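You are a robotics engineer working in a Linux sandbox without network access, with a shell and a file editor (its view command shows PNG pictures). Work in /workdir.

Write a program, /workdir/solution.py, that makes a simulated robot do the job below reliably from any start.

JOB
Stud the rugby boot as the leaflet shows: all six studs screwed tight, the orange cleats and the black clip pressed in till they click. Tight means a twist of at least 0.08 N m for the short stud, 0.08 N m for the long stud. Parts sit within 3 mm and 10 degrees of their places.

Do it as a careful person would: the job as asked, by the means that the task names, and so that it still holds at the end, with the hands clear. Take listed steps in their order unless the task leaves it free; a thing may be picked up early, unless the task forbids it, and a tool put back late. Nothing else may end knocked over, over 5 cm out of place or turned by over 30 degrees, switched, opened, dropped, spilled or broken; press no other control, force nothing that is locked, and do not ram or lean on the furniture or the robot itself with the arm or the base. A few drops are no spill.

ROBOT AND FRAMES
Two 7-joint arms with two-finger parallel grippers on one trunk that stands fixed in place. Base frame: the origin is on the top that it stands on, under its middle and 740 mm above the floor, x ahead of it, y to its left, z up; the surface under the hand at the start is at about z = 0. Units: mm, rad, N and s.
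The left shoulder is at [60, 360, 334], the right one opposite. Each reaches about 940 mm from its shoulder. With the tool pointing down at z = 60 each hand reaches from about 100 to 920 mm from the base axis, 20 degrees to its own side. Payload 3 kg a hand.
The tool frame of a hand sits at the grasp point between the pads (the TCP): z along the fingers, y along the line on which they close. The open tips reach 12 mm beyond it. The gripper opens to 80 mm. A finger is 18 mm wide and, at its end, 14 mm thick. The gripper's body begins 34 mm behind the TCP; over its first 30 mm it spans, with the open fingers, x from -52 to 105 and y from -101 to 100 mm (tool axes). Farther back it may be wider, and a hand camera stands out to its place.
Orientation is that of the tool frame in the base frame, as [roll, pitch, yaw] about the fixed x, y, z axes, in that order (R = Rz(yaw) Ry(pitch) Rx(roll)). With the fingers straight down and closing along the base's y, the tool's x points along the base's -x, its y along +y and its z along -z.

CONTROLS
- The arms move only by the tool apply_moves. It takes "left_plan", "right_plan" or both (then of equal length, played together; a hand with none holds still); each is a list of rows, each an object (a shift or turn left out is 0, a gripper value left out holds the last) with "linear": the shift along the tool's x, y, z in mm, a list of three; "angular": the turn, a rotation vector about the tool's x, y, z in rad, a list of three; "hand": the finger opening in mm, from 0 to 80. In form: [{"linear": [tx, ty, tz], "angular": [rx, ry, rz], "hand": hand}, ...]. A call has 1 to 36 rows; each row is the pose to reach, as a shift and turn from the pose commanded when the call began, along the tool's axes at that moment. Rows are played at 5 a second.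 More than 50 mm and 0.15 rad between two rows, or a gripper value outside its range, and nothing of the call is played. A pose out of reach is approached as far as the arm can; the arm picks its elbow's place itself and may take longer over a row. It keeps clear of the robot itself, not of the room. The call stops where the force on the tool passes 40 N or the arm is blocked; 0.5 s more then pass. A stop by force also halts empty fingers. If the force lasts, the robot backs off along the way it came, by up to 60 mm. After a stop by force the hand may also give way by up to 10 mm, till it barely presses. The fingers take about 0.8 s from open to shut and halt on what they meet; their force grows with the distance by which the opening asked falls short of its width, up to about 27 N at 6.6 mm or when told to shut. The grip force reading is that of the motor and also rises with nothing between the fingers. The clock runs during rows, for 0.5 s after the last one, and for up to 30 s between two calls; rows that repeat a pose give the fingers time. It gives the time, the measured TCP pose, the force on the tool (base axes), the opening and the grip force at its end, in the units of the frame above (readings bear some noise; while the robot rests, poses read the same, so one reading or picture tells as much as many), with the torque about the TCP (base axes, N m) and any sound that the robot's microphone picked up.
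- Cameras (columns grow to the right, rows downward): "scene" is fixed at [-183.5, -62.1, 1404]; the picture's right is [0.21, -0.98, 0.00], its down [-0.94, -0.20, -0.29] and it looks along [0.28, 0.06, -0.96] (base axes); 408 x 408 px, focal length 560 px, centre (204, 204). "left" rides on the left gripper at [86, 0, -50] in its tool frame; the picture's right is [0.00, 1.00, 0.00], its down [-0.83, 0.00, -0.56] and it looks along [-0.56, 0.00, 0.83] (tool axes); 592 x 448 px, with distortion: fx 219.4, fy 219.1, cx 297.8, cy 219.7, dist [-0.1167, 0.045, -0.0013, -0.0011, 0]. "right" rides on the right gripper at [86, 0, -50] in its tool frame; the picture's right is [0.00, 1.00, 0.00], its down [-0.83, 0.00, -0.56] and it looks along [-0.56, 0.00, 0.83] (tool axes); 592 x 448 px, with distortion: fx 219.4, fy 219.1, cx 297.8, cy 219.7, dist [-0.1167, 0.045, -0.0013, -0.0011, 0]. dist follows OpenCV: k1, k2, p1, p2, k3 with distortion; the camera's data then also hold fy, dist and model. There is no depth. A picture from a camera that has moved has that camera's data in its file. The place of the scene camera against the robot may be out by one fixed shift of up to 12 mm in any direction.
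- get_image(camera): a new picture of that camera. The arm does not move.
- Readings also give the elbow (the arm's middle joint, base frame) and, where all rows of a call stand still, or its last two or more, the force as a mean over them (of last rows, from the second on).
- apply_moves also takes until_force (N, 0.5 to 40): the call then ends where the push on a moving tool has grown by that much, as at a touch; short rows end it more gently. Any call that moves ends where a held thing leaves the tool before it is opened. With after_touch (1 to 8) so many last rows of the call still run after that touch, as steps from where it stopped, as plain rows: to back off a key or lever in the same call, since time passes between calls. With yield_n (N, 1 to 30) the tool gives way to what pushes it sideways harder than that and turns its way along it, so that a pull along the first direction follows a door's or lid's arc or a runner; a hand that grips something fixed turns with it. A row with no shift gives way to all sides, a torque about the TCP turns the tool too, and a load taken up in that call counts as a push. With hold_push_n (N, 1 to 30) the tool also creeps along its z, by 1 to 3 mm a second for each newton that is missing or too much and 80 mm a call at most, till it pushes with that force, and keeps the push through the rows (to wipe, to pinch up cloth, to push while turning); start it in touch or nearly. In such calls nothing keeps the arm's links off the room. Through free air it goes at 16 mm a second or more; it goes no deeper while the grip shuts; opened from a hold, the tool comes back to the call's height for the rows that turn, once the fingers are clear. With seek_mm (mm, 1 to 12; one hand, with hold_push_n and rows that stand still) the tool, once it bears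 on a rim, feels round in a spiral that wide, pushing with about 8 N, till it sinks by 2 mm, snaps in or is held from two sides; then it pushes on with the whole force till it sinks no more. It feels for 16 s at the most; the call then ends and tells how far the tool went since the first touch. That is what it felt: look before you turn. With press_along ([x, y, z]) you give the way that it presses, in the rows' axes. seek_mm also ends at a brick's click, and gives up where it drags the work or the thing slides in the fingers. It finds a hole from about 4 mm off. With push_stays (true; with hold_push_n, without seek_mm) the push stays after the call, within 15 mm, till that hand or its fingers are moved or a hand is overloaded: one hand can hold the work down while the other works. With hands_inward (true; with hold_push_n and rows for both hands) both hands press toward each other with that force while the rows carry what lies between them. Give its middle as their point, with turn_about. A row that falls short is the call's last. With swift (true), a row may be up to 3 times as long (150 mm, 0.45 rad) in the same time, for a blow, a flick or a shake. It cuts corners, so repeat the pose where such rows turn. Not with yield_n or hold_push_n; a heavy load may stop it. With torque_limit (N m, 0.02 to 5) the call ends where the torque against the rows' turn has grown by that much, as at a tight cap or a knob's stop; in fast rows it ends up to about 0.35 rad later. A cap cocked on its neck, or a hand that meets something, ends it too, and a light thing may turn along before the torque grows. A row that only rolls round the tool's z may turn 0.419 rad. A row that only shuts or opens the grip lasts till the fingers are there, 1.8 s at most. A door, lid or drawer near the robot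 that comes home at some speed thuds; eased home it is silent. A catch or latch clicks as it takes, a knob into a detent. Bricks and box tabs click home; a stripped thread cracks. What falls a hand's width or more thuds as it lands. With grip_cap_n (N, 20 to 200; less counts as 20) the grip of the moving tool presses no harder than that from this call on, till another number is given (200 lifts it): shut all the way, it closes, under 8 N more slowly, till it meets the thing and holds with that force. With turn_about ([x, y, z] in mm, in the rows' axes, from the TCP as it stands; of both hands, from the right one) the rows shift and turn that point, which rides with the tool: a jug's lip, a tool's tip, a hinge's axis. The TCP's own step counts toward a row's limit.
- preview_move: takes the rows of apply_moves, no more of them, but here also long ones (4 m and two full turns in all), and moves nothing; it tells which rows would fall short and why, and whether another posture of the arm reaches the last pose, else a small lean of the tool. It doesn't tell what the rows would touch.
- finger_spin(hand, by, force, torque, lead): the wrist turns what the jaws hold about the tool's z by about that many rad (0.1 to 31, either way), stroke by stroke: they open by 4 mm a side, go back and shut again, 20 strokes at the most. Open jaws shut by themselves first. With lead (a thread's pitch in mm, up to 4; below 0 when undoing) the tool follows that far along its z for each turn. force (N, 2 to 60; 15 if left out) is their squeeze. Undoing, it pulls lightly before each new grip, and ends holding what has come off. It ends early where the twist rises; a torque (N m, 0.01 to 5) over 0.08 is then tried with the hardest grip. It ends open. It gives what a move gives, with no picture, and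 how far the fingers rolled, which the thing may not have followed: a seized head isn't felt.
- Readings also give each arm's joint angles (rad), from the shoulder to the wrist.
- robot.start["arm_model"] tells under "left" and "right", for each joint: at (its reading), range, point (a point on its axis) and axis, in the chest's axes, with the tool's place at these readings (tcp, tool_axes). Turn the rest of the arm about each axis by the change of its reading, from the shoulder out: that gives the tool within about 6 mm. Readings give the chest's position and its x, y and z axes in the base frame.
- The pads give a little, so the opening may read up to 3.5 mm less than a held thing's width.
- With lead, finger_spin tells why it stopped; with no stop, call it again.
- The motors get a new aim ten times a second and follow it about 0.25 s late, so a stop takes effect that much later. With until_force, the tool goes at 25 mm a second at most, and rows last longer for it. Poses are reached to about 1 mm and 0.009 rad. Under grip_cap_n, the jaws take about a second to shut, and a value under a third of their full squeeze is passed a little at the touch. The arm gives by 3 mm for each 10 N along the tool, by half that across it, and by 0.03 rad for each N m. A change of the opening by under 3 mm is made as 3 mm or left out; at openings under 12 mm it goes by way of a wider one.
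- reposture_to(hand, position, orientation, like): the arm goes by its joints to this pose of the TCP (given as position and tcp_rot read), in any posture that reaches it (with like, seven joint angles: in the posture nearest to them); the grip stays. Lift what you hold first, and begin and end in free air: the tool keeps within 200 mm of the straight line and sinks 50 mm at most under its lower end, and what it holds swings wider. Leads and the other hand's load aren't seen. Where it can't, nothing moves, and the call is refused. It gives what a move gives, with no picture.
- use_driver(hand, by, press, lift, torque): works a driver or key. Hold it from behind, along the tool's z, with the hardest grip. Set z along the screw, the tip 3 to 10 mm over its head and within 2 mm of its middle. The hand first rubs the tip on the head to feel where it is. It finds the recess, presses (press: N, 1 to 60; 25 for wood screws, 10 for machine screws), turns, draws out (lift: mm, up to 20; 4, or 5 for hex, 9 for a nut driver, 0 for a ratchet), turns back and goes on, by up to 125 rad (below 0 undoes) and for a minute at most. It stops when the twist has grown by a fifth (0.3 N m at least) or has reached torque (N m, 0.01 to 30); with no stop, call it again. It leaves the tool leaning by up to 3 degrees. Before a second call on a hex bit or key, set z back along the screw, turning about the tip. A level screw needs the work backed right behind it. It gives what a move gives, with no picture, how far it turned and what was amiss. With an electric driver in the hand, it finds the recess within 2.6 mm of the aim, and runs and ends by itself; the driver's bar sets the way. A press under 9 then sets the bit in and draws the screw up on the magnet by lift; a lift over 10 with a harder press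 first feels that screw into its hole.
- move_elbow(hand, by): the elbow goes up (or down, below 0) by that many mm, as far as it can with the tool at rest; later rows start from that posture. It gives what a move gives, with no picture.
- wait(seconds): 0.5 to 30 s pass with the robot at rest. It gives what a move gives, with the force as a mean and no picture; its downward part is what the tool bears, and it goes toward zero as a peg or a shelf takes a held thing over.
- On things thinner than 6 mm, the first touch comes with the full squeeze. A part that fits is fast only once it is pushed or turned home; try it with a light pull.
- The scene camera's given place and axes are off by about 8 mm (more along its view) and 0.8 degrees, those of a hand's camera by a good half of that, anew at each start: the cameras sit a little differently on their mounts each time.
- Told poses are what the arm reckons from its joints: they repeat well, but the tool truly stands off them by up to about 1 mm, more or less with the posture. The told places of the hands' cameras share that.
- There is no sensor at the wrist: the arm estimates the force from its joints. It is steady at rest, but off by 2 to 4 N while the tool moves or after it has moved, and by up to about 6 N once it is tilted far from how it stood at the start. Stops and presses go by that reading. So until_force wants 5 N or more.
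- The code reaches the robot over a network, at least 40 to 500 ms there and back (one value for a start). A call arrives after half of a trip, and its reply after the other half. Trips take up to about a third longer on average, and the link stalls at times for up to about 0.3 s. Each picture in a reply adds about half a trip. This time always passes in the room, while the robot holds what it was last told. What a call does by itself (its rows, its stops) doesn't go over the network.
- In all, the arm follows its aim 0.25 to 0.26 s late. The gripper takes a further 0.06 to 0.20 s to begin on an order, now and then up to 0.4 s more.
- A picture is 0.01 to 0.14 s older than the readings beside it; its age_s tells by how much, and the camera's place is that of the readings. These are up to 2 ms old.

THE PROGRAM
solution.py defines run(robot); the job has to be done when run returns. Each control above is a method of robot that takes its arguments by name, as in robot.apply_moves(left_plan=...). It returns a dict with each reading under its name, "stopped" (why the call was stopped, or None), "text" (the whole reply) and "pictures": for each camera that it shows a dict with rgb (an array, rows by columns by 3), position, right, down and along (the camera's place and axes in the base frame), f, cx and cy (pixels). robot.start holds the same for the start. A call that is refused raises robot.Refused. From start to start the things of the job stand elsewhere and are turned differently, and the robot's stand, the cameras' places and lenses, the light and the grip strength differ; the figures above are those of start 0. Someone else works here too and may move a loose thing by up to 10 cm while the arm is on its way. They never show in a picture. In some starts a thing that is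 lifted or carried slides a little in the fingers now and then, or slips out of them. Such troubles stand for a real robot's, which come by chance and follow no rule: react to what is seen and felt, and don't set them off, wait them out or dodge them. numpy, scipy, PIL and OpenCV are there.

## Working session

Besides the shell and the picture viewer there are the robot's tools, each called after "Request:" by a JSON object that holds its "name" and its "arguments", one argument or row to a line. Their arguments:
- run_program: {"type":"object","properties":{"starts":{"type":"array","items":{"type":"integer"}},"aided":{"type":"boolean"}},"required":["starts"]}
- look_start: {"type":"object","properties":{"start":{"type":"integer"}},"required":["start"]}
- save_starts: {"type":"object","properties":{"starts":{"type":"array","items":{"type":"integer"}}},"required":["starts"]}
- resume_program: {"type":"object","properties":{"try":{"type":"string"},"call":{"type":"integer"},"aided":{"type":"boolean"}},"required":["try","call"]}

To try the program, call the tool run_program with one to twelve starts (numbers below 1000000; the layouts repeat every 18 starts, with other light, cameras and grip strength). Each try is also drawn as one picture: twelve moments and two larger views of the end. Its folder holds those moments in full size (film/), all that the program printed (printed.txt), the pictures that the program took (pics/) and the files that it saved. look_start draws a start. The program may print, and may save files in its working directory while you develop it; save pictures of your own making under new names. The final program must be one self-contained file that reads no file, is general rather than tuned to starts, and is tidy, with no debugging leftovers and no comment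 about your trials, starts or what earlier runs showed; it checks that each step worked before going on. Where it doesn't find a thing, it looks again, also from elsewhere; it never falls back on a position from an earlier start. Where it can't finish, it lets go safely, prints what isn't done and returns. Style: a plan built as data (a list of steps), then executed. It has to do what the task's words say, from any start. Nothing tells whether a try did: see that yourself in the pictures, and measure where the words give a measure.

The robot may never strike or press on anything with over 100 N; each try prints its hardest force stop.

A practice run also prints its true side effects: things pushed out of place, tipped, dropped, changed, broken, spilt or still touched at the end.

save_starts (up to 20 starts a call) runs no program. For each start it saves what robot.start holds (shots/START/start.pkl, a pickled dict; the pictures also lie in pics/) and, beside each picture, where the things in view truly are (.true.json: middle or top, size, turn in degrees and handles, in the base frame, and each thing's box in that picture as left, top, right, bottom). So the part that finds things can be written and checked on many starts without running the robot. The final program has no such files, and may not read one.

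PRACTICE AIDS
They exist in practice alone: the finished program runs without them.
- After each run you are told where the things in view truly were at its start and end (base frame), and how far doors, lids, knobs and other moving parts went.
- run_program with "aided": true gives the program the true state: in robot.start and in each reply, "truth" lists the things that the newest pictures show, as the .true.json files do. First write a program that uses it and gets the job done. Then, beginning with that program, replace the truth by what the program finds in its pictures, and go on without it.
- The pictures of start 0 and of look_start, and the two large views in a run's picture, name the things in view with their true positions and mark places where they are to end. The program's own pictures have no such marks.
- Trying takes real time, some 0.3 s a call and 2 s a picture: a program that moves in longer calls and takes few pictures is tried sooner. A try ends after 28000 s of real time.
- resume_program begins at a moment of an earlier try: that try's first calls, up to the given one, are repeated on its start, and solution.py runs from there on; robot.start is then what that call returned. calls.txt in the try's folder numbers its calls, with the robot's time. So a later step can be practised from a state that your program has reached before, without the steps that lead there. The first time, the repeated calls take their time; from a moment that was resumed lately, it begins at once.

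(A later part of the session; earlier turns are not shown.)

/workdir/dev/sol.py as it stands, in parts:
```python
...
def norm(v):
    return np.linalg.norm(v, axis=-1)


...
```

```bash
cd /workdir/runs; head -c 1500 032_start37/calls.txt; ls 032_start37 | grep -v pkl | grep -v state | head; cd /workdir/dev; cat > t_q.py <<'E'
import re,glob,numpy as np
np.set_printoptions(precision=2,suppress=True,linewidth=200)
def parse(f):
    out=[]
    for l in open(f):
        m=re.match(r'(\d+) (\w+) (\S+) (left|right) p=\[([^\]]*)\] gap=(\S+) F=\[([^\]]*)\] t=(\S+) \[([^\]]*)\](.*)',l)
        if m: out.append(dict(n=int(m[1]),call=m[2],where=m[3],side=m[4],p=np.array(m[5].split(),float),gap=float(m[6]),F=np.array(m[7].split(),float),t=float(m[8]),q=np.array(m[9].split(),float),rest=m[10]))
    return out
if __name__=='__main__':
  for f in sorted(glob.glob('/workdir/runs/032_*/log.txt')):
    L=parse(f); last={}
    print(f,len(L),'repostures',sum(e['call']=='repos' for e in L))
    for e in L:
        b=last.get(e['side'])
        if b is not None and abs(e['q'][2])>1.0>=abs(b['q'][2]):
            sh=np.array([60,360 if e['side']=='left' else -360])
            print('  ',e['n'],e['where'][-28:],e['side'][0],b['p'].round(),b['q'],'->',e['p'].round(),e['q'],'r=%.0f'%np.linalg.norm(e['p'][:2]-sh))
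        last[e['side']]=e
E
python t_q.py
```

```text
1 0.2 s preview_move
2 2.3 s apply_moves
3 2.6 s preview_move
4 4.2 s apply_moves
5 5.1 s apply_moves
6 5.2 s get_image
7 5.6 s preview_move
8 7.6 s apply_moves
9 8.5 s apply_moves
10 8.7 s get_image
11 9.0 s preview_move
12 10.9 s apply_moves
13 11.8 s apply_moves
14 12.0 s get_image
15 12.4 s preview_move
16 14.1 s apply_moves
17 15.5 s reposture_to
18 15.7 s preview_move
19 18.2 s apply_moves
20 19.1 s apply_moves
21 19.2 s get_image
22 19.6 s preview_move
23 21.4 s apply_moves
24 22.3 s apply_moves
25 22.5 s get_image
26 22.9 s preview_move
27 24.8 s apply_moves
28 25.7 s apply_moves
29 25.9 s get_image
30 28.4 s preview_move
31 30.5 s apply_moves
32 31.4 s apply_moves
33 31.6 s get_image
34 32.0 s preview_move
35 35.1 s apply_moves
36 36.0 s apply_moves
37 36.1 s get_image
38 36.5 s preview_move
39 39.4 s apply_moves
40 40.3 s apply_moves
41 40.5 s get_image
42 40.9 s preview_move
43 45.7 s apply_moves
44 47.0 s apply_moves
45 47.9 s apply_moves
46 48.1 s get_image
47 51.2 s preview_move
48 54.1 s apply_moves
49 54.4 s preview_move
50 59.3 s apply_moves
51 61.0 s apply_moves
52 61.1 s get_image
53 61.5 s preview_move
54 64.6 s apply_moves
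55 65.5 s apply_moves
56 65.7 s get_image
57 66.0 s preview_move
58 68.9 s apply_moves
59 69.9 s apply_moves
60 70.2 s get_image
61 70.5 s preview_move
62 75.2 s apply_moves
63 76.5 s apply_moves
64 77.4 s apply_moves
65 77.5 s get_image
66 104.7 s preview_move
67 106.8 s apply_moves
68 107.7 s apply_moves
69 107.8 s get_image
70 110.4 calls.txt
film
film.png
log.txt
pics
printed.txt
solution.py
/workdir/runs/032_start36/log.txt 227 repostures 5
   80 free_up>relocate>go>reach r [201. 195.  83.] [ 0.8   0.55  0.51  2.11 -0.47  0.6   0.07] -> [206. 144. 186.] [ 0.16  0.58  1.21  2.11 -0.63  1.12 -2.58] r=525
   210 fetch>hand_over>travel>reach r [283. 289.  55.] [ 0.57  1.05  0.84  1.57 -0.91  0.96 -2.5 ] -> [332.  56. 280.] [-1.09  0.49  1.98  2.65 -0.08  0.23 -1.2 ] r=497
/workdir/runs/032_start37/log.txt 1402 repostures 22
   58 ut>find_boot>look_from>reach l [ 301. -144.  184.] [ 0.44  0.42  0.76  2.   -0.41  1.06 -0.15] -> [ 257. -103.  194.] [ 0.08  0.14  1.12  2.4  -0.52  0.69 -1.51] r=503
   278 free_up>relocate>go>reach r [180. 102.  56.] [0.51 0.48 0.7  2.48 0.2  0.25 1.47] -> [178. 102. 138.] [-0.01  0.37  1.16  2.57 -0.79  0.29 -0.32] r=476
   292 insert>fetch>go>reach r [224. 150.  67.] [ 0.37  0.77  0.88  2.05 -0.62  0.91  0.85] -> [189. 133.  58.] [ 0.11  1.01  1.16  2.21 -1.22  0.96 -1.44] r=510
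   343 t>carry_out>screw_in>tighten l [ 337. -129.  147.] [ 1.17  0.31 -0.11  2.18  0.07  0.65 -1.8 ] -> [ 336. -130.  144.] [ 0.03  0.63  1.06  2.13 -0.77  0.83 -3.52] r=562
   482 t>carry_out>screw_in>tighten l [ 277. -131.  147.] [ 0.94  0.26  0.21  2.27 -0.1   0.62 -1.55] -> [ 273. -127.  145.] [ 0.08  0.52  1.07  2.24 -0.68  0.76 -3.44] r=532
   486 arry_out>screw_in>leave>line l [ 264. -124.  143.] [ 0.15  0.45  1.    2.28 -0.58  0.69 -2.22] -> [ 264. -123.  193.] [ 0.01  0.34  1.16  2.28 -0.43  0.77 -2.32] r=525
   590 t>carry_out>screw_in>tighten l [ 331. -174.  143.] [ 0.2   0.67  0.96  1.99 -0.73  0.86 -3.36] -> [ 332. -173.  142.] [ 0.15  0.72  1.02  1.99 -0.8   0.89 -3.34] r=598
   699 t>carry_out>screw_in>tighten l [ 272. -175.  146.] [ 1.    0.35  0.19  2.13 -0.11  0.67 -1.52] -> [ 270. -171.  145.] [ 0.19  0.64  1.03  2.1  -0.74  0.82 -3.4 ] r=571
   703 arry_out>screw_in>leave>line l [ 262. -169.  143.] [ 0.3   0.54  0.91  2.13 -0.59  0.76 -2.15] -> [ 262. -170.  193.] [ 0.22  0.45  1.02  2.12 -0.48  0.84 -2.21] r=567
   834 free_up>relocate>go>reach r [ 365. -477.   67.] [-0.43  0.11  0.06  2.77 -0.    0.52  0.02] -> [ 296. -452.   55.] [-2.   -0.22  2.03  3.    1.33  0.2   1.18] r=254
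   1104 insert>fetch>go>reach r [ 301. -607.   68.] [-0.5   0.14 -0.26  2.73 -0.11  0.51 -0.27] -> [ 223. -568.   57.] [ 0.98  0.94 -1.35  2.92  1.52  0.95 -1.04] r=264
   1179 free_up>relocate>go>reach l [424.  76.  58.] [-0.38  0.6   0.86  2.66  0.02 -0.17 -1.13] -> [307. 212.  99.] [-1.57  0.45  1.81  3.03  0.99  0.26 -0.14] r=288
   1509 fetch>hand_over>travel>reach r [409.  57.  56.] [-0.05  0.73  0.85  2.19 -1.07  0.59 -2.3 ] -> [338.   5. 290.] [-1.35  0.61  2.11  2.79 -0.07  0.18 -1.04] r=459
/workdir/runs/032_start39/log.txt 812 repostures 15
   418 fetch>hand_over>travel>reach r [175. 125.  53.] [ 0.64  0.52  0.61  2.34 -0.69  0.47 -0.97] -> [331.   0. 300.] [-1.37  0.69  2.12  2.84 -0.02  0.14 -0.85] r=451
   614 fetch>hand_over>travel>reach r [185. 142.  55.] [ 0.74  0.51  0.52  2.29 -0.58  0.47 -0.73] -> [331.   1. 300.] [-1.39  0.66  2.18  2.83  0.13  0.15 -0.96] r=452
   655 arry_out>screw_in>leave>line l [321. -23. 141.] [ 0.1   0.15  0.84  2.53 -0.2   0.51 -3.54] -> [321. -23. 191.] [-0.81  0.13  1.76  2.51 -0.19  0.65 -3.55] r=463
   705 fetch>hand_over>travel>reach l [ 325. -309.   56.] [ 0.48  1.18  0.95  1.47 -1.08  0.96 -2.84] -> [337. -26. 278.] [-1.13  0.67  1.85  2.74 -0.44  0.15 -0.78] r=475
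   1037 ce>measure_boot>travel>reach l [449. 250.  58.] [-0.32  0.28  0.48  2.67 -0.51  0.26 -2.31] -> [357.  15. 194.] [-0.52 -0.25  1.4   2.52  0.38  0.71 -1.04] r=456
/workdir/runs/032_start42/log.txt 270 repostures 7
   150 fetch>hand_over>travel>reach l [ 437. -295.   55.] [ 0.59  1.19  0.74  1.16 -0.79  1.07 -1.41] -> [329.  -1. 300.] [-1.31  0.75  1.98  2.82 -0.45  0.15 -0.53] r=450
   252 fetch>hand_over>travel>reach l [185. -10.  55.] [ 0.07  0.48  0.96  2.63 -1.09  0.44 -1.85] -> [330.  -0. 301.] [-1.32  0.74  2.02  2.83 -0.3   0.15 -0.66] r=450
/workdir/runs/032_start43/log.txt 721 repostures 10
   39 ut>find_boot>look_from>reach r [351. 186. 183.] [ 0.49  0.6   0.72  1.75 -0.51  1.17 -0.15] -> [307. 145. 193.] [ 0.14  0.41  1.05  2.17 -0.77  0.84 -1.42] r=562
   197 survey>sweep>look_from>reach r [199.  -1.  55.] [ 0.17  0.38  0.83  2.67 -0.96  0.35 -2.04] -> [369.  -5. 253.] [-1.17  0.18  2.02  2.36 -0.14  0.95 -0.94] r=471
   245 fetch>hand_over>travel>reach l [300.  -8. 278.] [ 1.75 -0.59 -0.92  2.83 -0.08  0.25 -0.18] -> [332.  -1. 299.] [ 1.82 -0.73 -1.12  2.83 -0.28  0.15 -0.65] r=452
   375 free_up>relocate>go>reach r [231. 344.  58.] [ 0.78  1.07  0.64  1.37 -0.18  0.89 -1.63] -> [202.   6. 110.] [ 0.08  0.33  1.03  2.48 -0.19  0.9  -2.68] r=393
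   384 survey>sweep>look_from>reach r [201.  -0.  54.] [ 0.4   0.3   0.64  2.7  -0.75  0.27 -2.19] -> [349. -39. 254.] [-0.34 -0.45  1.13  2.46  0.51  1.05 -1.46] r=432
   545 insert>fetch>go>reach l [348. 490.  68.] [-0.42  0.08  0.    2.81 -0.02  0.5  -0.01] -> [298. 450.  55.] [-2.01 -0.21  2.04  3.    1.31  0.2   1.19] r=255
   750 fetch>hand_over>travel>reach r [195.  -4.  56.] [ 0.37  0.29  0.67  2.71 -0.75  0.27  0.99] -> [330.   1. 301.] [-1.23  0.87  1.85  2.78 -0.83  0.24 -0.26] r=451
/workdir/runs/032_start45/log.txt 850 repostures 14
   120 fetch>hand_over>travel>reach l [ 338. -344.   55.] [ 0.94  1.07  0.38  1.19 -0.41  0.96  1.05] -> [328.   0. 299.] [-1.27  0.8   1.91  2.81 -0.64  0.17 -0.4 ] r=449
   309 fetch>inspect>go>reach r [326. 286. 125.] [ 0.38  0.98  0.97  1.65 -0.94  0.89 -1.38] -> [326. 255.  66.] [ 0.21  1.15  1.05  1.8  -1.28  0.76 -2.89] r=670
   326 fetch>hand_over>travel>reach r [313. 330.  54.] [ 0.94  0.99  0.38  1.33 -0.41  0.9   1.8 ] -> [330.  -0. 299.] [-1.35  0.71  2.06  2.84 -0.18  0.14 -0.74] r=450
   541 t>carry_out>screw_in>tighten l [332. -75. 146.] [ 0.75  0.21  0.25  2.36 -0.09  0.58 -1.74] -> [334. -74. 143.] [-0.07  0.43  1.05  2.33 -0.61  0.68 -3.49] r=513
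   544 arry_out>screw_in>leave>line l [334. -74. 140.] [ 0.07  0.36  0.91  2.33 -0.49  0.64 -2.3 ] -> [334. -73. 189.] [-0.06  0.23  1.06  2.33 -0.3   0.72 -2.43] r=513
   634 arry_out>screw_in>leave>line l [271. -71. 138.] [ 0.14  0.24  0.93  2.47 -0.35  0.54 -2.34] -> [271. -71. 189.] [ 0.02  0.05  1.09  2.46 -0.04  0.64 -2.56] r=480
   654 free_up>relocate>go>reach l [ 413. -152.  140.] [ 0.62  0.5   0.37  1.94 -0.26  0.75  1.52] -> [ 449. -103.  193.] [-0.13  0.7   1.06  1.89 -0.38  1.01 -1.3 ] r=605
   690 fetch>hand_over>travel>reach l [ 383. -356.   55.] [ 0.76  1.25  0.72  1.03 -0.85  1.05 -2.21] -> [331.   1. 299.] [-1.33  0.73  2.03  2.83 -0.26  0.14 -0.69] r=450
   782 fetch>hand_over>travel>reach l [ 360. -356.   55.] [ 0.69  1.32  0.93  1.05 -1.08  1.16 -1.83] -> [331.  -0. 301.] [-1.24  0.86  1.86  2.78 -0.78  0.24 -0.31] r=451
/workdir/runs/032_start48/log.txt 760 repostures 14
   111 fetch>hand_over>travel>reach l [ 344. -237.   55.] [ 0.77  0.78  0.39  1.74 -0.42  0.71  0.31] -> [329.  -0. 299.] [-1.35  0.71  2.07  2.84 -0.16  0.13 -0.74] r=450
   278 fetch>hand_over>travel>reach r [183. 132.  55.] [ 0.39  0.66  0.85  2.28 -0.94  0.61 -1.83] -> [330.  -0. 300.] [-1.34  0.72  2.06  2.83 -0.18  0.14 -0.74] r=450
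   468 t>carry_out>screw_in>tighten l [381. -26. 144.] [ 0.67  0.18  0.2   2.4  -0.07  0.56 -1.89] -> [384. -22. 141.] [-0.26  0.42  1.09  2.37 -0.63  0.67 -3.61] r=501
   471 arry_out>screw_in>leave>line l [383. -22. 140.] [-0.06  0.3   0.9   2.4  -0.43  0.58 -2.45] -> [383. -21. 190.] [-0.19  0.14  1.05  2.4  -0.2   0.67 -2.62] r=499
   519 free_up>relocate>go>reach r [494. 143.  90.] [ 0.49  0.8   0.4   1.57 -0.12  1.    0.88] -> [466. 143. 184.] [ 0.08  0.93  1.01  1.51 -0.45  1.34 -1.64] r=647
   537 go>use>retire>reach r [451. 202.  58.] [ 0.53  1.29  0.9   0.99 -0.89  1.64 -3.01] -> [ 564. -210.  276.] [-0.68  0.19  1.02  2.05 -0.21  1.2  -1.8 ] r=526
   645 fetch>hand_over>travel>reach l [ 426. -164.   55.] [ 0.41  0.84  0.63  1.75 -0.7   0.87 -0.28] -> [329.  -0. 300.] [-1.37  0.68  2.13  2.85 -0.01  0.12 -0.86] r=449
   870 fetch>hand_over>travel>reach l [ 371. -329.   55.] [ 0.87  1.05  0.42  1.25 -0.56  0.91 -1.83] -> [330.  -1. 300.] [-1.49  0.58  2.37  2.81  0.58  0.18 -1.27] r=450
   991 arry_out>press_in>leave>line r [358.  65. 138.] [ 0.02  0.39  0.92  2.31 -0.52  0.66 -0.19] -> [358.  66. 189.] [-0.12  0.28  1.08  2.3  -0.36  0.74 -0.29] r=520
/workdir/runs/032_start49/log.txt 808 repostures 13
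   209 free_up>relocate>go>reach l [452.  40.  55.] [-0.27  0.83  0.91  2.05 -0.52  1.01 -2.3 ] -> [ 225. -103.   84.] [ 0.26  0.84  1.06  2.05 -0.84  1.28 -2.83] r=492
   214 ee_up>relocate>set_down>line l [ 225. -103.   19.] [ 0.35  0.95  0.94  2.01 -0.93  1.21 -2.8 ] -> [ 226. -102.   59.] [ 0.29  0.89  1.03  2.04 -0.89  1.26 -2.81] r=491
   360 arry_out>screw_in>leave>line l [389.  21. 142.] [-0.21  0.23  0.98  2.48 -0.37  0.58 -2.77] -> [389.  21. 192.] [-0.33  0.01  1.13  2.47 -0.04  0.67 -3.01] r=473
   531 t>carry_out>screw_in>tighten l [382. -24. 142.] [ 0.07  0.26  0.78  2.4  -0.35  0.58 -3.09] -> [382. -23. 142.] [-0.26  0.41  1.09  2.38 -0.62  0.65 -3.61] r=500
   534 arry_out>screw_in>leave>line l [381. -24. 141.] [-0.04  0.29  0.89  2.39 -0.41  0.58 -2.48] -> [381. -24. 191.] [-0.16  0.13  1.03  2.39 -0.18  0.68 -2.63] r=501
   598 fetch>hand_over>travel>reach r [428. 264.  55.] [ 0.57  1.04  0.63  1.38 -0.68  0.94 -0.4 ] -> [329.  -0. 300.] [-1.34  0.73  2.04  2.84 -0.25  0.14 -0.68] r=449
   684 fetch>hand_over>travel>reach l [ 424. -309.   54.] [ 0.59  1.17  0.73  1.23 -0.8   0.94 -3.12] -> [341. -26. 275.] [-1.19  0.56  2.02  2.76  0.11  0.1  -1.19] r=477
   774 fetch>hand_over>travel>reach l [ 432. -294.   56.] [ 0.66  1.16  0.67  1.16 -0.79  1.1  -1.05] -> [329.  -1. 301.] [-1.31  0.75  1.98  2.82 -0.45  0.15 -0.53] r=450
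   854 fetch>hand_over>travel>reach l [ 287. -265.   54.] [ 0.62  0.88  0.65  1.75 -0.68  0.69 -3.53] -> [334. -58. 243.] [-1.07  0.27  2.06  2.61  0.74  0.22 -2.15] r=500
/workdir/runs/032_start50/log.txt 712 repostures 6
   332 fetch>inspect>go>reach r [381. 257. 150.] [ 0.3   0.88  0.95  1.72 -1.01  0.86 -1.12] -> [373. 234.  67.] [ 0.17  1.09  1.01  1.8  -1.32  0.75 -2.51] r=671
   349 fetch>hand_over>travel>reach r [387. 300.  55.] [ 0.78  1.02  0.46  1.32 -0.49  0.92  1.34] -> [332.  -1. 300.] [-1.23  0.87  1.85  2.78 -0.81  0.24 -0.29] r=450
   382 t>carry_out>screw_in>tighten l [326. -80. 147.] [ 0.74  0.21  0.28  2.35 -0.1   0.59 -1.69] -> [324. -76. 145.] [-0.15  0.5   1.15  2.32 -0.69  0.73 -3.58] r=510
   526 t>carry_out>screw_in>tighten l [ 325. -126.  146.] [ 0.93  0.3   0.14  2.21 -0.08  0.64 -1.64] -> [ 324. -120.  144.] [ 0.02  0.58  1.06  2.19 -0.73  0.79 -3.49] r=548
   529 arry_out>screw_in>leave>line l [ 320. -120.  143.] [ 0.15  0.46  0.91  2.22 -0.58  0.7  -2.27] -> [ 321. -120.  194.] [ 0.05  0.35  1.04  2.21 -0.44  0.78 -2.36] r=546
   544 free_up>relocate>go>reach r [ 431. -475.  340.] [-0.21 -0.5  -0.09  2.54 -0.04  1.1  -0.71] -> [278.  -3.  55.] [-0.94 -0.56  2.21  2.75  0.   -0.09  1.31] r=418
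/workdir/runs/032_start51/log.txt 989 repostures 22
   108 survey>sweep>look_from>reach l [306.  75. 288.] [ 1.49 -0.36 -0.73  2.46  0.09  1.27  0.78] -> [426. 290. 289.] [ 1.24 -0.41 -1.02  2.37 -0.2   1.44  0.4 ] r=373
   144 free_up>relocate>go>reach r [361. 229. 199.] [ 0.38  0.6   0.76  1.81 -0.2   0.82 -0.64] -> [319. 277. 200.] [ 0.2   0.84  1.1   1.85 -0.95  0.69 -2.81] r=688
   156 go>use>retire>reach r [302. 254.  67.] [ 0.32  0.99  0.9   1.85 -1.11  0.62 -2.88] -> [ 523. -156.  271.] [-1.44  0.33  1.86  2.37 -0.38  0.79 -1.83] r=506
   181 ee_up>relocate>set_down>line r [ 367. -250.   19.] [-0.96  0.61  0.96  2.76 -2.13  0.54 -1.17] -> [ 366. -250.   59.] [-1.07  0.4   1.12  2.81 -1.97  0.38 -1.24] r=326
   256 free_up>relocate>go>reach l [431. 474. 340.] [-0.28 -0.5  -0.01  2.55 -0.01  1.09 -0.74] -> [188. -40. 155.] [ 0.   -0.28  1.38  2.75 -0.14  0.33  1.35] r=421
   310 free_up>relocate>go>reach l [430. 476. 338.] [-0.02 -0.52 -0.26  2.55 -0.14  1.09 -0.64] -> [176.  46.  54.] [-0.62 -0.39  2.04  2.92 -0.23  0.02  1.74] r=335
   502 fetch>inspect>go>reach r [249. 323.  59.] [ 0.79  1.25  0.83  1.07 -0.6   1.38 -2.34] -> [251. 239. 147.] [ 0.32  0.86  1.08  1.86 -0.9   1.01 -2.91] r=628
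   796 fetch>hand_over>travel>reach r [287. 347.  55.] [ 1.11  0.98  0.21  1.29 -0.22  0.89  1.04] -> [328.  -0. 299.] [-1.37  0.69  2.12  2.85 -0.03  0.12 -0.83] r=449
   834 arry_out>screw_in>leave>line l [282. -75. 140.] [ 0.14  0.27  0.92  2.44 -0.41  0.56 -2.28] -> [282. -75. 189.] [ 0.01  0.09  1.08  2.44 -0.14  0.65 -2.48] r=489
   958 fetch>hand_over>travel>reach r [358. 158.  54.] [ 0.13  0.96  0.97  1.94 -1.08  0.88 -2.15] -> [329.  -0. 301.] [-1.3   0.77  1.97  2.82 -0.48  0.16 -0.51] r=449
   992 arry_out>screw_in>leave>line l [224. -72. 140.] [ 0.18  0.19  0.99  2.52 -0.31  0.53 -2.23] -> [223. -72. 190.] [ 0.1  -0.05  1.12  2.52  0.08  0.64 -2.52] r=462
   1150 fetch>hand_over>travel>reach l [ 364. -225.   56.] [ 0.57  0.85  0.57  1.71 -0.5   0.78  1.4 ] -> [330.  -1. 301.] [-1.22  0.9   1.83  2.77 -0.91  0.26 -0.21] r=451
   1223 fetch>hand_over>travel>reach l [ 314. -347.   55.] [ 0.9   1.15  0.57  1.09 -0.64  1.13 -0.34] -> [331.   1. 300.] [-1.3   0.77  1.96  2.82 -0.47  0.16 -0.53] r=450
   1310 hand_over>travel>retire>line r [ 324. -340.   56.] [ 0.65  0.06 -0.36  3.01  1.02  0.12  0.64] -> [ 325. -339.  310.] [ 2.3   1.24 -2.41  2.83  0.74  1.54  0.73] r=266
/workdir/runs/032_start53/log.txt 833 repostures 12
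   141 fetch>hand_over>travel>reach r [332. 338.  55.] [ 0.72  1.17  0.75  1.2  -0.8   1.06 -2.63] -> [330.   1. 302.] [-1.38  0.68  2.15  2.84  0.03  0.14 -0.88] r=451
   357 t>carry_out>screw_in>tighten l [386. -29. 145.] [ 0.7   0.19  0.17  2.38 -0.06  0.57 -1.9 ] -> [386. -30. 141.] [-0.25  0.45  1.09  2.34 -0.66  0.69 -3.59] r=508
   360 arry_out>screw_in>leave>line l [388. -30. 139.] [-0.05  0.34  0.9   2.35 -0.48  0.63 -2.42] -> [388. -29. 189.] [-0.18  0.2   1.04  2.35 -0.28  0.71 -2.56] r=509
   488 t>carry_out>screw_in>tighten l [327. -32. 145.] [ 0.22  0.16  0.73  2.48 -0.21  0.56 -1.66] -> [327. -28. 144.] [-0.34  0.4   1.25  2.46 -0.63  0.66 -3.65] r=471
   598 t>carry_out>screw_in>tighten l [382. -76. 145.] [ 0.47  0.3   0.45  2.25 -0.23  0.63 -1.72] -> [382. -75. 142.] [-0.1   0.53  1.03  2.22 -0.7   0.74 -3.5 ] r=541
   682 t>carry_out>screw_in>tighten l [323. -75. 145.] [ 0.65  0.21  0.36  2.37 -0.13  0.58 -1.67] -> [321. -72. 142.] [-0.15  0.48  1.15  2.34 -0.7   0.72 -3.57] r=504
   686 arry_out>screw_in>leave>line l [315. -70. 139.] [ 0.    0.35  0.99  2.38 -0.51  0.62 -2.3 ] -> [315. -70. 189.] [-0.18  0.21  1.2   2.38 -0.29  0.69 -2.46] r=500
   698 free_up>relocate>go>reach l [209. -87. 112.] [ 0.34  0.3   0.84  2.48 -0.47  0.51 -0.77] -> [245. -20.  78.] [-1.01 -0.35  2.2   2.73 -0.39  0.03  1.42] r=423
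   743 fetch>hand_over>travel>reach r [186.   3.  56.] [ 0.25  0.36  0.79  2.67 -1.16  0.34 -1.42] -> [320.   3. 294.] [-1.33  0.71  2.05  2.83 -0.36  0.18 -0.68] r=446
   844 fetch>hand_over>travel>reach r [184. 122.  55.] [ 0.56  0.55  0.7   2.32 -0.89  0.57 -0.83] -> [330.  -0. 300.] [-1.33  0.73  2.03  2.84 -0.29  0.14 -0.66] r=449
/workdir/runs/032_start56/log.txt 804 repostures 13
   108 fetch>hand_over>travel>reach r [238. 231.  55.] [ 0.51  0.87  0.81  1.88 -0.89  0.8  -1.67] -> [330.  -1. 301.] [-1.34  0.73  2.04  2.84 -0.26  0.14 -0.68] r=449
   196 free_up>relocate>go>reach r [514. -46.  67.] [ 0.21  0.57  0.36  2.03 -0.09  0.79  0.61] -> [481. -42. 178.] [-0.34  0.49  1.01  2.08 -0.33  1.06 -1.91] r=528
   457 t>carry_out>screw_in>tighten l [324. -76. 146.] [ 0.11  0.31  0.89  2.36 -0.42  0.61 -2.58] -> [320. -74. 146.] [-0.18  0.5   1.18  2.35 -0.71  0.7  -3.45] r=506
   610 insert>fetch>go>reach r [174.  72.  68.] [ 0.41  0.53  0.86  2.35 -0.67  0.81  0.24] -> [187.  14.  54.] [-0.1   0.66  1.11  2.6  -1.26  0.61 -1.76] r=395
   618 insert>fetch>pick>line r [183.   9.  15.] [ 0.03  0.73  0.94  2.56 -1.42  0.58 -1.62] -> [182.   9.  55.] [-0.1   0.63  1.1   2.62 -1.25  0.58 -1.73] r=389
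   652 t>carry_out>screw_in>tighten l [ 324. -123.  146.] [ 0.82  0.3   0.25  2.22 -0.12  0.64 -1.66] -> [ 325. -120.  144.] [-0.    0.61  1.08  2.18 -0.76  0.81 -3.52] r=548
   655 arry_out>screw_in>leave>line l [ 320. -119.  142.] [ 0.16  0.47  0.91  2.2  -0.58  0.73 -2.27] -> [ 321. -119.  192.] [ 0.06  0.36  1.03  2.2  -0.45  0.81 -2.35] r=545
   707 fetch>hand_over>travel>reach l [198.  12.  56.] [ 0.43  0.26  0.63  2.74 -0.34  0.26  1.09] -> [330.   2. 300.] [-1.3   0.78  1.94  2.82 -0.54  0.17 -0.47] r=449
```

```bash
cd /workdir/dev; cat > t_q2.py <<'E'
from t_q import *
for f in sorted(glob.glob('/workdir/runs/032_*/log.txt')):
    L=parse(f); print(f[-16:-8])
    i=0
    while i<len(L):
        if L[i]['call']=='finge':
            j=i
            while j<len(L) and L[j]['call']=='finge': j+=1
            b=L[i-1]; print('  ',b['side'][0],b['p'][:2].round(),'q7 %.1f'%b['q'][6],' '.join(f"{(e['p']-b['p'])[:2].round(1)}q{e['q'][6]:.1f}" for e in L[i:j]),'t=%.0f'%(L[j-1]['t']-b['t']))
            i=j
        else: i+=1
E
python t_q2.py; grep -m3 finge /workdir/runs/032_start37/log.txt
```

```text
_start36
   r [278.  48.] q7 0.7 [ 1.1 -0.6]q1.8 [ 2.1 -0.4]q1.7 [ 1.5 -0.1]q-1.5 t=150
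   l [236.  49.] q7 -1.8 [-0.9  1.3]q-3.3 [-1.  2.]q-3.3 [-1.2  2. ]q-0.6 t=150
_start37
   l [327.  -2.] q7 -1.8 [1.8 0.5]q-3.3 [1.6 0.8]q-3.3 [1.8 1.3]q-0.5 t=150
   l [286.  -0.] q7 -1.7 [1.8 2.6]q-3.3 [2.5 1.6]q-3.2 [2.6 1.9]q0.4 t=153
   l [ 337. -129.] q7 -1.8 [-1.2 -0.9]q-3.5 [ 0.4 -0.3]q-2.2 t=138
   l [ 277. -131.] q7 -1.6 [-3.9  3.9]q-3.4 [-9.6  6.8]q-3.4 [-13.1   7.2]q-2.2 t=155
   l [ 332. -174.] q7 -1.6 [-1.1  0.5]q-3.4 [-0.9  1.3]q-3.3 [-2.5  1. ]q-2.1 t=145
   l [ 272. -175.] q7 -1.5 [-1.9  3.8]q-3.4 [-8.8  5.3]q-3.4 [-10.1   5.4]q-2.1 t=144
_start39
   r [377. 148.] q7 0.3 [1.7 0.9]q2.1 [1.8 0.9]q2.1 [1.7 1.2]q-0.6 t=148
   r [336. 150.] q7 0.6 [1.7 1.8]q2.1 [2.5 2.6]q2.1 [2.  2.4]q-0.5 t=150
   r [387.  21.] q7 0.5 [ 1.4 -0.8]q1.7 [ 1.8 -0.4]q-1.6 t=143
   l [328.  18.] q7 -1.9 [-4.   5.9]q-3.3 [-10.4   7.7]q-3.2 [-10.    7.3]q-0.8 t=150
   r [382. -24.] q7 0.5 [0.2 0.6]q1.8 [0.7 1.1]q1.8 [0.7 0.8]q-0.8 t=148
   l [325. -24.] q7 -1.8 [-1.2  0.8]q-3.3 [-3.9  1.6]q-3.3 [-4.4  1.5]q-3.5 t=141
_start42
   r [378. 148.] q7 0.5 [1.5 0.1]q2.1 [1.6 0. ]q2.1 [2.3 0.1]q-0.4 t=152
   r [336. 152.] q7 0.6 [-1.1 -0.2]q-0.8 t=26
   r [336. 150.] q7 -0.4 [0. 0.]q-0.4 t=3
   r [335. 150.] q7 -0.4 [0.3 0. ]q-0.4 t=3
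   r [335. 150.] q7 -0.4 [0.  0.1]q-0.4 t=3
   r [336. 150.] q7 -0.4 [-0.1  0. ]q-0.4 t=3
   r [336. 150.] q7 -0.4 [-0.5  0.2]q-0.4 t=3
_start43
   r [377. 248.] q7 0.6 [2.1 0.1]q2.0 [3.  0.3]q2.1 [2.2 0.2]q-0.4 t=149
   r [337. 250.] q7 0.6 [0.4 1.1]q2.1 [0.8 1.4]q2.1 [1.3 1.2]q-1.1 t=152
   r [392. 118.] q7 0.6 [0.8 0.6]q2.1 [0.9 1. ]q2.1 [1.  0.4]q-0.5 t=153
   r [330. 117.] q7 0.6 [3.4 0.8]q0.8 t=42
   r [336. 122.] q7 -0.6 [-0.9 -1.9]q2.1 [-9.8 -3.5]q-0.5 t=132
   l [383.  74.] q7 -2.1 [1.2 1.2]q-3.3 [2. 1.]q-3.3 [2.4 0.9]q0.2 t=152
   l [327.  73.] q7 -1.9 [-1.4  1.5]q-3.4 [-1.6  2. ]q-3.2 [-1.8  2. ]q-0.7 t=152
_start45
   r [328.  98.] q7 0.7 [0.3 0.1]q2.1 [2.5 0.9]q2.1 [3.5 0.3]q1.2 t=148
   r [286. 100.] q7 0.7 [0.6 0.7]q1.8 [2.7 1. ]q-1.2 t=142
   l [337. -29.] q7 -1.9 [ 2.8 -0.8]q-3.1 [3.8 0.4]q-3.3 [3.9 0.5]q-0.4 t=147
   r [280. -31.] q7 0.5 [-3.6  2. ]q1.8 [-6.6  2.8]q1.8 [-6.6  3. ]q-0.7 t=149
   l [332. -75.] q7 -1.7 [1.2 0.9]q-3.5 [1.4 1.6]q-2.3 t=134
   l [276. -75.] q7 -1.6 [0.1 2.6]q-3.2 [-4.4  4. ]q-2.3 t=134
_start48
   r [378. 148.] q7 0.6 [ 1.6 -0.7]q2.1 [ 1.7 -0.1]q2.1 [ 1.4 -0.1]q-0.6 t=152
   l [337. 149.] q7 -2.2 [0.9 1.9]q-3.3 [1.8 1.9]q-3.3 [1.8 1.4]q0.0 t=150
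   l [386.  19.] q7 -2.0 [ 3.6 -0.6]q-3.1 [4.  0.1]q-3.3 [ 4.2 -0.1]q-2.6 t=144
   r [329.  19.] q7 0.6 [-3.5  2.4]q1.7 [-4.4  2.3]q1.8 [-4.8  3. ]q-1.5 t=152
   l [381. -26.] q7 -1.9 [2.7 4.2]q-3.6 [1.6 4.3]q-2.5 t=138
   r [325. -21.] q7 0.6 [-2.4  0.9]q1.6 [-4.6  1.4]q1.7 [-4.6  1.4]q-1.7 t=151
_start49
   r [377. 149.] q7 0.6 [1.6 0.2]q2.1 [2.6 0.1]q2.1 [2.5 0.8]q-0.5 t=153
   r [336. 150.] q7 0.6 [0.9 1.2]q2.1 [3.  2.1]q2.1 [2.  1.4]q-0.3 t=155
   l [387.  21.] q7 -2.0 [ 1.5 -0.5]q-3.0 [ 2.4 -0.3]q-2.8 t=136
   r [329.  22.] q7 0.6 [-3.8  1.6]q1.9 [-5.9  2.6]q1.7 [-5.5  1.9]q-1.6 t=151
   l [382. -25.] q7 -1.9 [-0.1  0.4]q-3.1 [0.6 1.8]q-3.6 [-0.5  0.3]q-2.5 t=142
   l [323. -24.] q7 -1.8 [-1.1  2.8]q-3.3 [-2.   3.1]q-3.3 [-2.1  3.1]q-0.5 t=150
_start50
   r [377.  47.] q7 0.4 [2.6 0.5]q2.1 [ 2.6 -0.1]q2.1 [ 3.1 -0.1]q1.1 t=150
   l [337.  49.] q7 -1.9 [-0.5  1.9]q-3.1 [-1.3  1.8]q-3.2 [-0.9  1.8]q-0.7 t=150
   l [387. -78.] q7 -1.9 [-1.4 -2. ]q-3.1 [-0.7 -0.6]q-2.4 t=138
   l [326. -80.] q7 -1.7 [-2.1  3.4]q-3.6 [-7.9  6. ]q-3.5 [-10.2   6.9]q-2.4 t=146
   l [ 382. -124.] q7 -1.7 [0.5 0.9]q-3.4 [0.6 2.1]q-2.2 t=139
   l [ 325. -126.] q7 -1.6 [-0.6  5.1]q-3.5 [-4.6  5.8]q-2.3 t=137
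_start51
   r [278.  98.] q7 0.8 [1.1 0.3]q1.9 [1.8 0.3]q1.8 [1.7 0.3]q-1.3 t=150
   r [238. 100.] q7 0.8 [-2.1  1.1]q1.8 [-0.7  1. ]q1.8 [-0.5  1. ]q-1.2 t=151
   l [287. -30.] q7 -1.7 [ 2.8 -0.7]q-3.2 [ 3.2 -0.3]q-3.2 [ 3.3 -0.4]q-0.4 t=151
   l [229. -33.] q7 -1.6 [-2.2  1.1]q-3.2 [-3.8  2.1]q-3.2 [-4.2  2. ]q-0.3 t=150
   l [282. -76.] q7 -1.7 [0.1 0.8]q-3.1 [0. 1.]q-2.3 t=136
   l [224. -76.] q7 -1.5 [1.7 2.8]q-3.2 [-0.1  3.7]q-2.2 t=138
_start53
   l [378.  97.] q7 -2.1 [0.7 0.9]q-3.2 [0.5 1.1]q0.2 t=144
   r [337.  99.] q7 0.6 [0.7 1.1]q1.9 [1.7 1.8]q1.8 [1.9 1.4]q-1.3 t=152
   l [386. -29.] q7 -1.9 [ 0.1 -0.4]q-3.6 [ 1.6 -0.1]q-2.4 t=138
   l [327. -32.] q7 -1.7 [0.  3.1]q-3.6 [-4.3  5. ]q-3.5 [-5.8  6.4]q-1.5 t=156
   l [382. -76.] q7 -1.7 [-0.8  0.4]q-3.5 [-1.2  0.9]q-2.3 t=137
   l [323. -75.] q7 -1.7 [-1.9  3. ]q-3.6 [-5.8  5.1]q-3.5 [-7.3  5.1]q-2.3 t=145
_start56
   l [378.  48.] q7 -2.0 [1.2 1.1]q-3.1 [1.  1.5]q0.3 t=144
   l [336.  52.] q7 -1.9 [0.3 1. ]q-3.2 [-0.1  1.6]q-3.1 [0.3 1.7]q0.3 t=149
   r [388. -79.] q7 0.4 [ 2.7 -0.3]q1.6 [ 3.6 -0.1]q1.6 [ 3.8 -0.1]q-1.0 t=147
   l [331. -82.] q7 -1.7 [-7.1  5.7]q-2.6 [-10.7   8.2]q-3.5 [-12.    7.3]q-0.4 t=151
   l [ 382. -124.] q7 -1.8 [0.5 2.4]q-3.5 [-2.   1.8]q-2.3 t=138
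   l [ 324. -123.] q7 -1.7 [0.8 3.6]q-3.5 [-4.   3.8]q-2.3 t=134
146 finge carry_out>carry_out>screw_in>tighten left p=[329.1  -1.7 134.5] gap=25.0 F=[ 0.6 -1.1 -0.8] t=271.3 [ 0.27  0.11  0.64  2.56 -0.15  0.5  -3.3 ] ['fingers rolled: 17.279', 'strokes: 7']
147 finge carry_out>carry_out>screw_in>tighten left p=[328.9  -1.4 132.2] gap=25.0 F=[-0.7 -0.1  1. ] t=341.1 [ 0.14  0.13  0.76  2.57 -0.2   0.48 -3.29] ['fingers rolled: 18.85', 'strokes: 7']
148 finge carry_out>carry_out>screw_in>tighten left p=[329.1  -0.9 132. ] gap=25.0 F=[-0.5 -0.8 -0.3] t=361.3 [ 0.43  0.1   0.48  2.57 -0.12  0.48 -0.45] ['fingers rolled: 0.035', 'strokes: 2', 'stopped: the twist at the wrist rose to the torque asked for']
```

```bash
cd /workdir/dev; cat > t_q3.py <<'E'
from t_q import *
for f in sorted(glob.glob('/workdir/runs/032_*/log.txt')):
    L=parse(f); print(f[-16:-8]); 
    i=0; line=''
    while i<len(L):
        if 'snap_in' in L[i]['where']:
            j=i
            while j<len(L) and 'snap_in' in L[j]['where']: j+=1
            S=L[i:j]; bd=[e for e in S if 'bear_down' in e['where']]
            snap=[e for e in S if 'snap' in e['rest'] or 'click' in e['rest']]
            line+=f" {S[0]['side'][0]}{bd[-1]['p'][2]:.1f}/{bd[-1]['F'][2]:.0f}"
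            pr=[e for e in S if 'bear_down' not in e['where']]
            if snap: print('   ',line,'SNAP z%.1f F%.0f n%d gap%.1f'%(snap[0]['p'][2],max(e['F'][2] for e in S),len(pr),S[0]['gap'])); line=''
            elif len(pr)>1: line+='(pressed %.1f F%.0f)'%(pr[-2]['p'][2],pr[-2]['F'][2])
            i=j
        else: i+=1
    if line: print('   ',line,'FAIL')
E
python t_q3.py
```

```text
_start36
_start37
     l137.4/3 l139.1/4 l138.7/4 l138.6/5 l138.5/7 l138.9/5 l138.5/4 l141.6/11 l138.3/6 l142.0/11 l141.5/13 l137.7/5 l137.5/6 l141.1/10 l137.7/4 l141.2/10 l137.4/5 l141.2/10 l137.3/6 SNAP z135.7 F16 n5 gap11.0
     l137.4/7 l137.6/6 l137.5/4 l137.7/4 l137.5/4 l133.4/7 SNAP z131.4 F16 n4 gap11.5
     l140.7/5 SNAP z139.3 F17 n5 gap11.5
_start39
     r135.6/3 SNAP z134.1 F17 n6 gap11.5
     l134.3/4 SNAP z133.2 F14 n3 gap11.5
     l138.9/5 SNAP z137.6 F18 n4 gap11.5
     r137.3/3 SNAP z135.1 F24 n7 gap11.5
     l139.0/12 SNAP z137.9 F18 n2 gap20.1
_start42
_start43
     r136.1/6 SNAP z134.8 F16 n6 gap11.4
     r135.6/3 SNAP z133.8 F16 n7 gap11.6
_start45
     r134.8/4 SNAP z133.3 F18 n6 gap11.5
     r135.8/8 SNAP z134.9 F14 n3 gap11.5
     l142.7/3(pressed 128.5 F6) l141.5/2 SNAP z136.1 F21 n10 gap11.5
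     l142.7/2 l144.6/6 l140.8/3 SNAP z139.2 F16 n5 gap11.5
     l139.4/4 SNAP z138.2 F21 n6 gap20.4
_start48
     r138.4/2 r135.3/3 SNAP z133.7 F13 n5 gap11.5
     r134.6/2 SNAP z132.9 F10 n5 gap11.5
     l139.9/4 SNAP z138.4 F16 n5 gap11.5
     r138.2/1 SNAP z137.1 F13 n4 gap11.5
     r139.1/2 SNAP z137.8 F17 n5 gap20.2
_start49
     r134.6/4 SNAP z132.6 F16 n6 gap11.4
     r134.4/3(pressed 132.2 F3) r137.2/4 SNAP z135.1 F15 n5 gap11.4
     r144.9/6 r145.7/9 r141.8/5 SNAP z140.7 F17 n5 gap11.4
     r138.0/5 SNAP z136.2 F17 n5 gap11.4
     l139.4/4 SNAP z138.3 F19 n5 gap20.0
_start50
     l136.9/2 SNAP z132.6 F11 n6 gap11.6
     r134.8/4 SNAP z133.5 F20 n5 gap11.5
     l139.7/2 SNAP z138.5 F14 n5 gap11.5
     l138.3/2 SNAP z137.0 F13 n5 gap11.5
     l139.0/4 SNAP z137.9 F16 n5 gap20.1
_start51
     r136.3/4 SNAP z134.6 F15 n4 gap11.2
     r135.5/6 SNAP z133.8 F17 n4 gap11.6
     r140.7/3 SNAP z139.2 F16 n4 gap11.6
_start53
     l135.3/6 SNAP z133.6 F17 n4 gap11.6
     l135.5/4 SNAP z134.3 F17 n4 gap11.6
     r140.1/2 SNAP z138.9 F19 n5 gap11.6
     l138.2/4 SNAP z137.1 F16 n5 gap11.2
     l139.2/7 SNAP z138.0 F20 n5 gap19.8
_start56
     r138.2/1 r137.2/4 SNAP z132.2 F24 n11 gap12.4
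     r138.5/3 r139.3/5 r135.3/3 SNAP z134.0 F16 n5 gap11.6
     l140.5/4 SNAP z138.9 F14 n4 gap11.8
     l138.9/4 SNAP z137.9 F16 n5 gap11.6
     l139.0/6 SNAP z137.9 F19 n5 gap20.2
```

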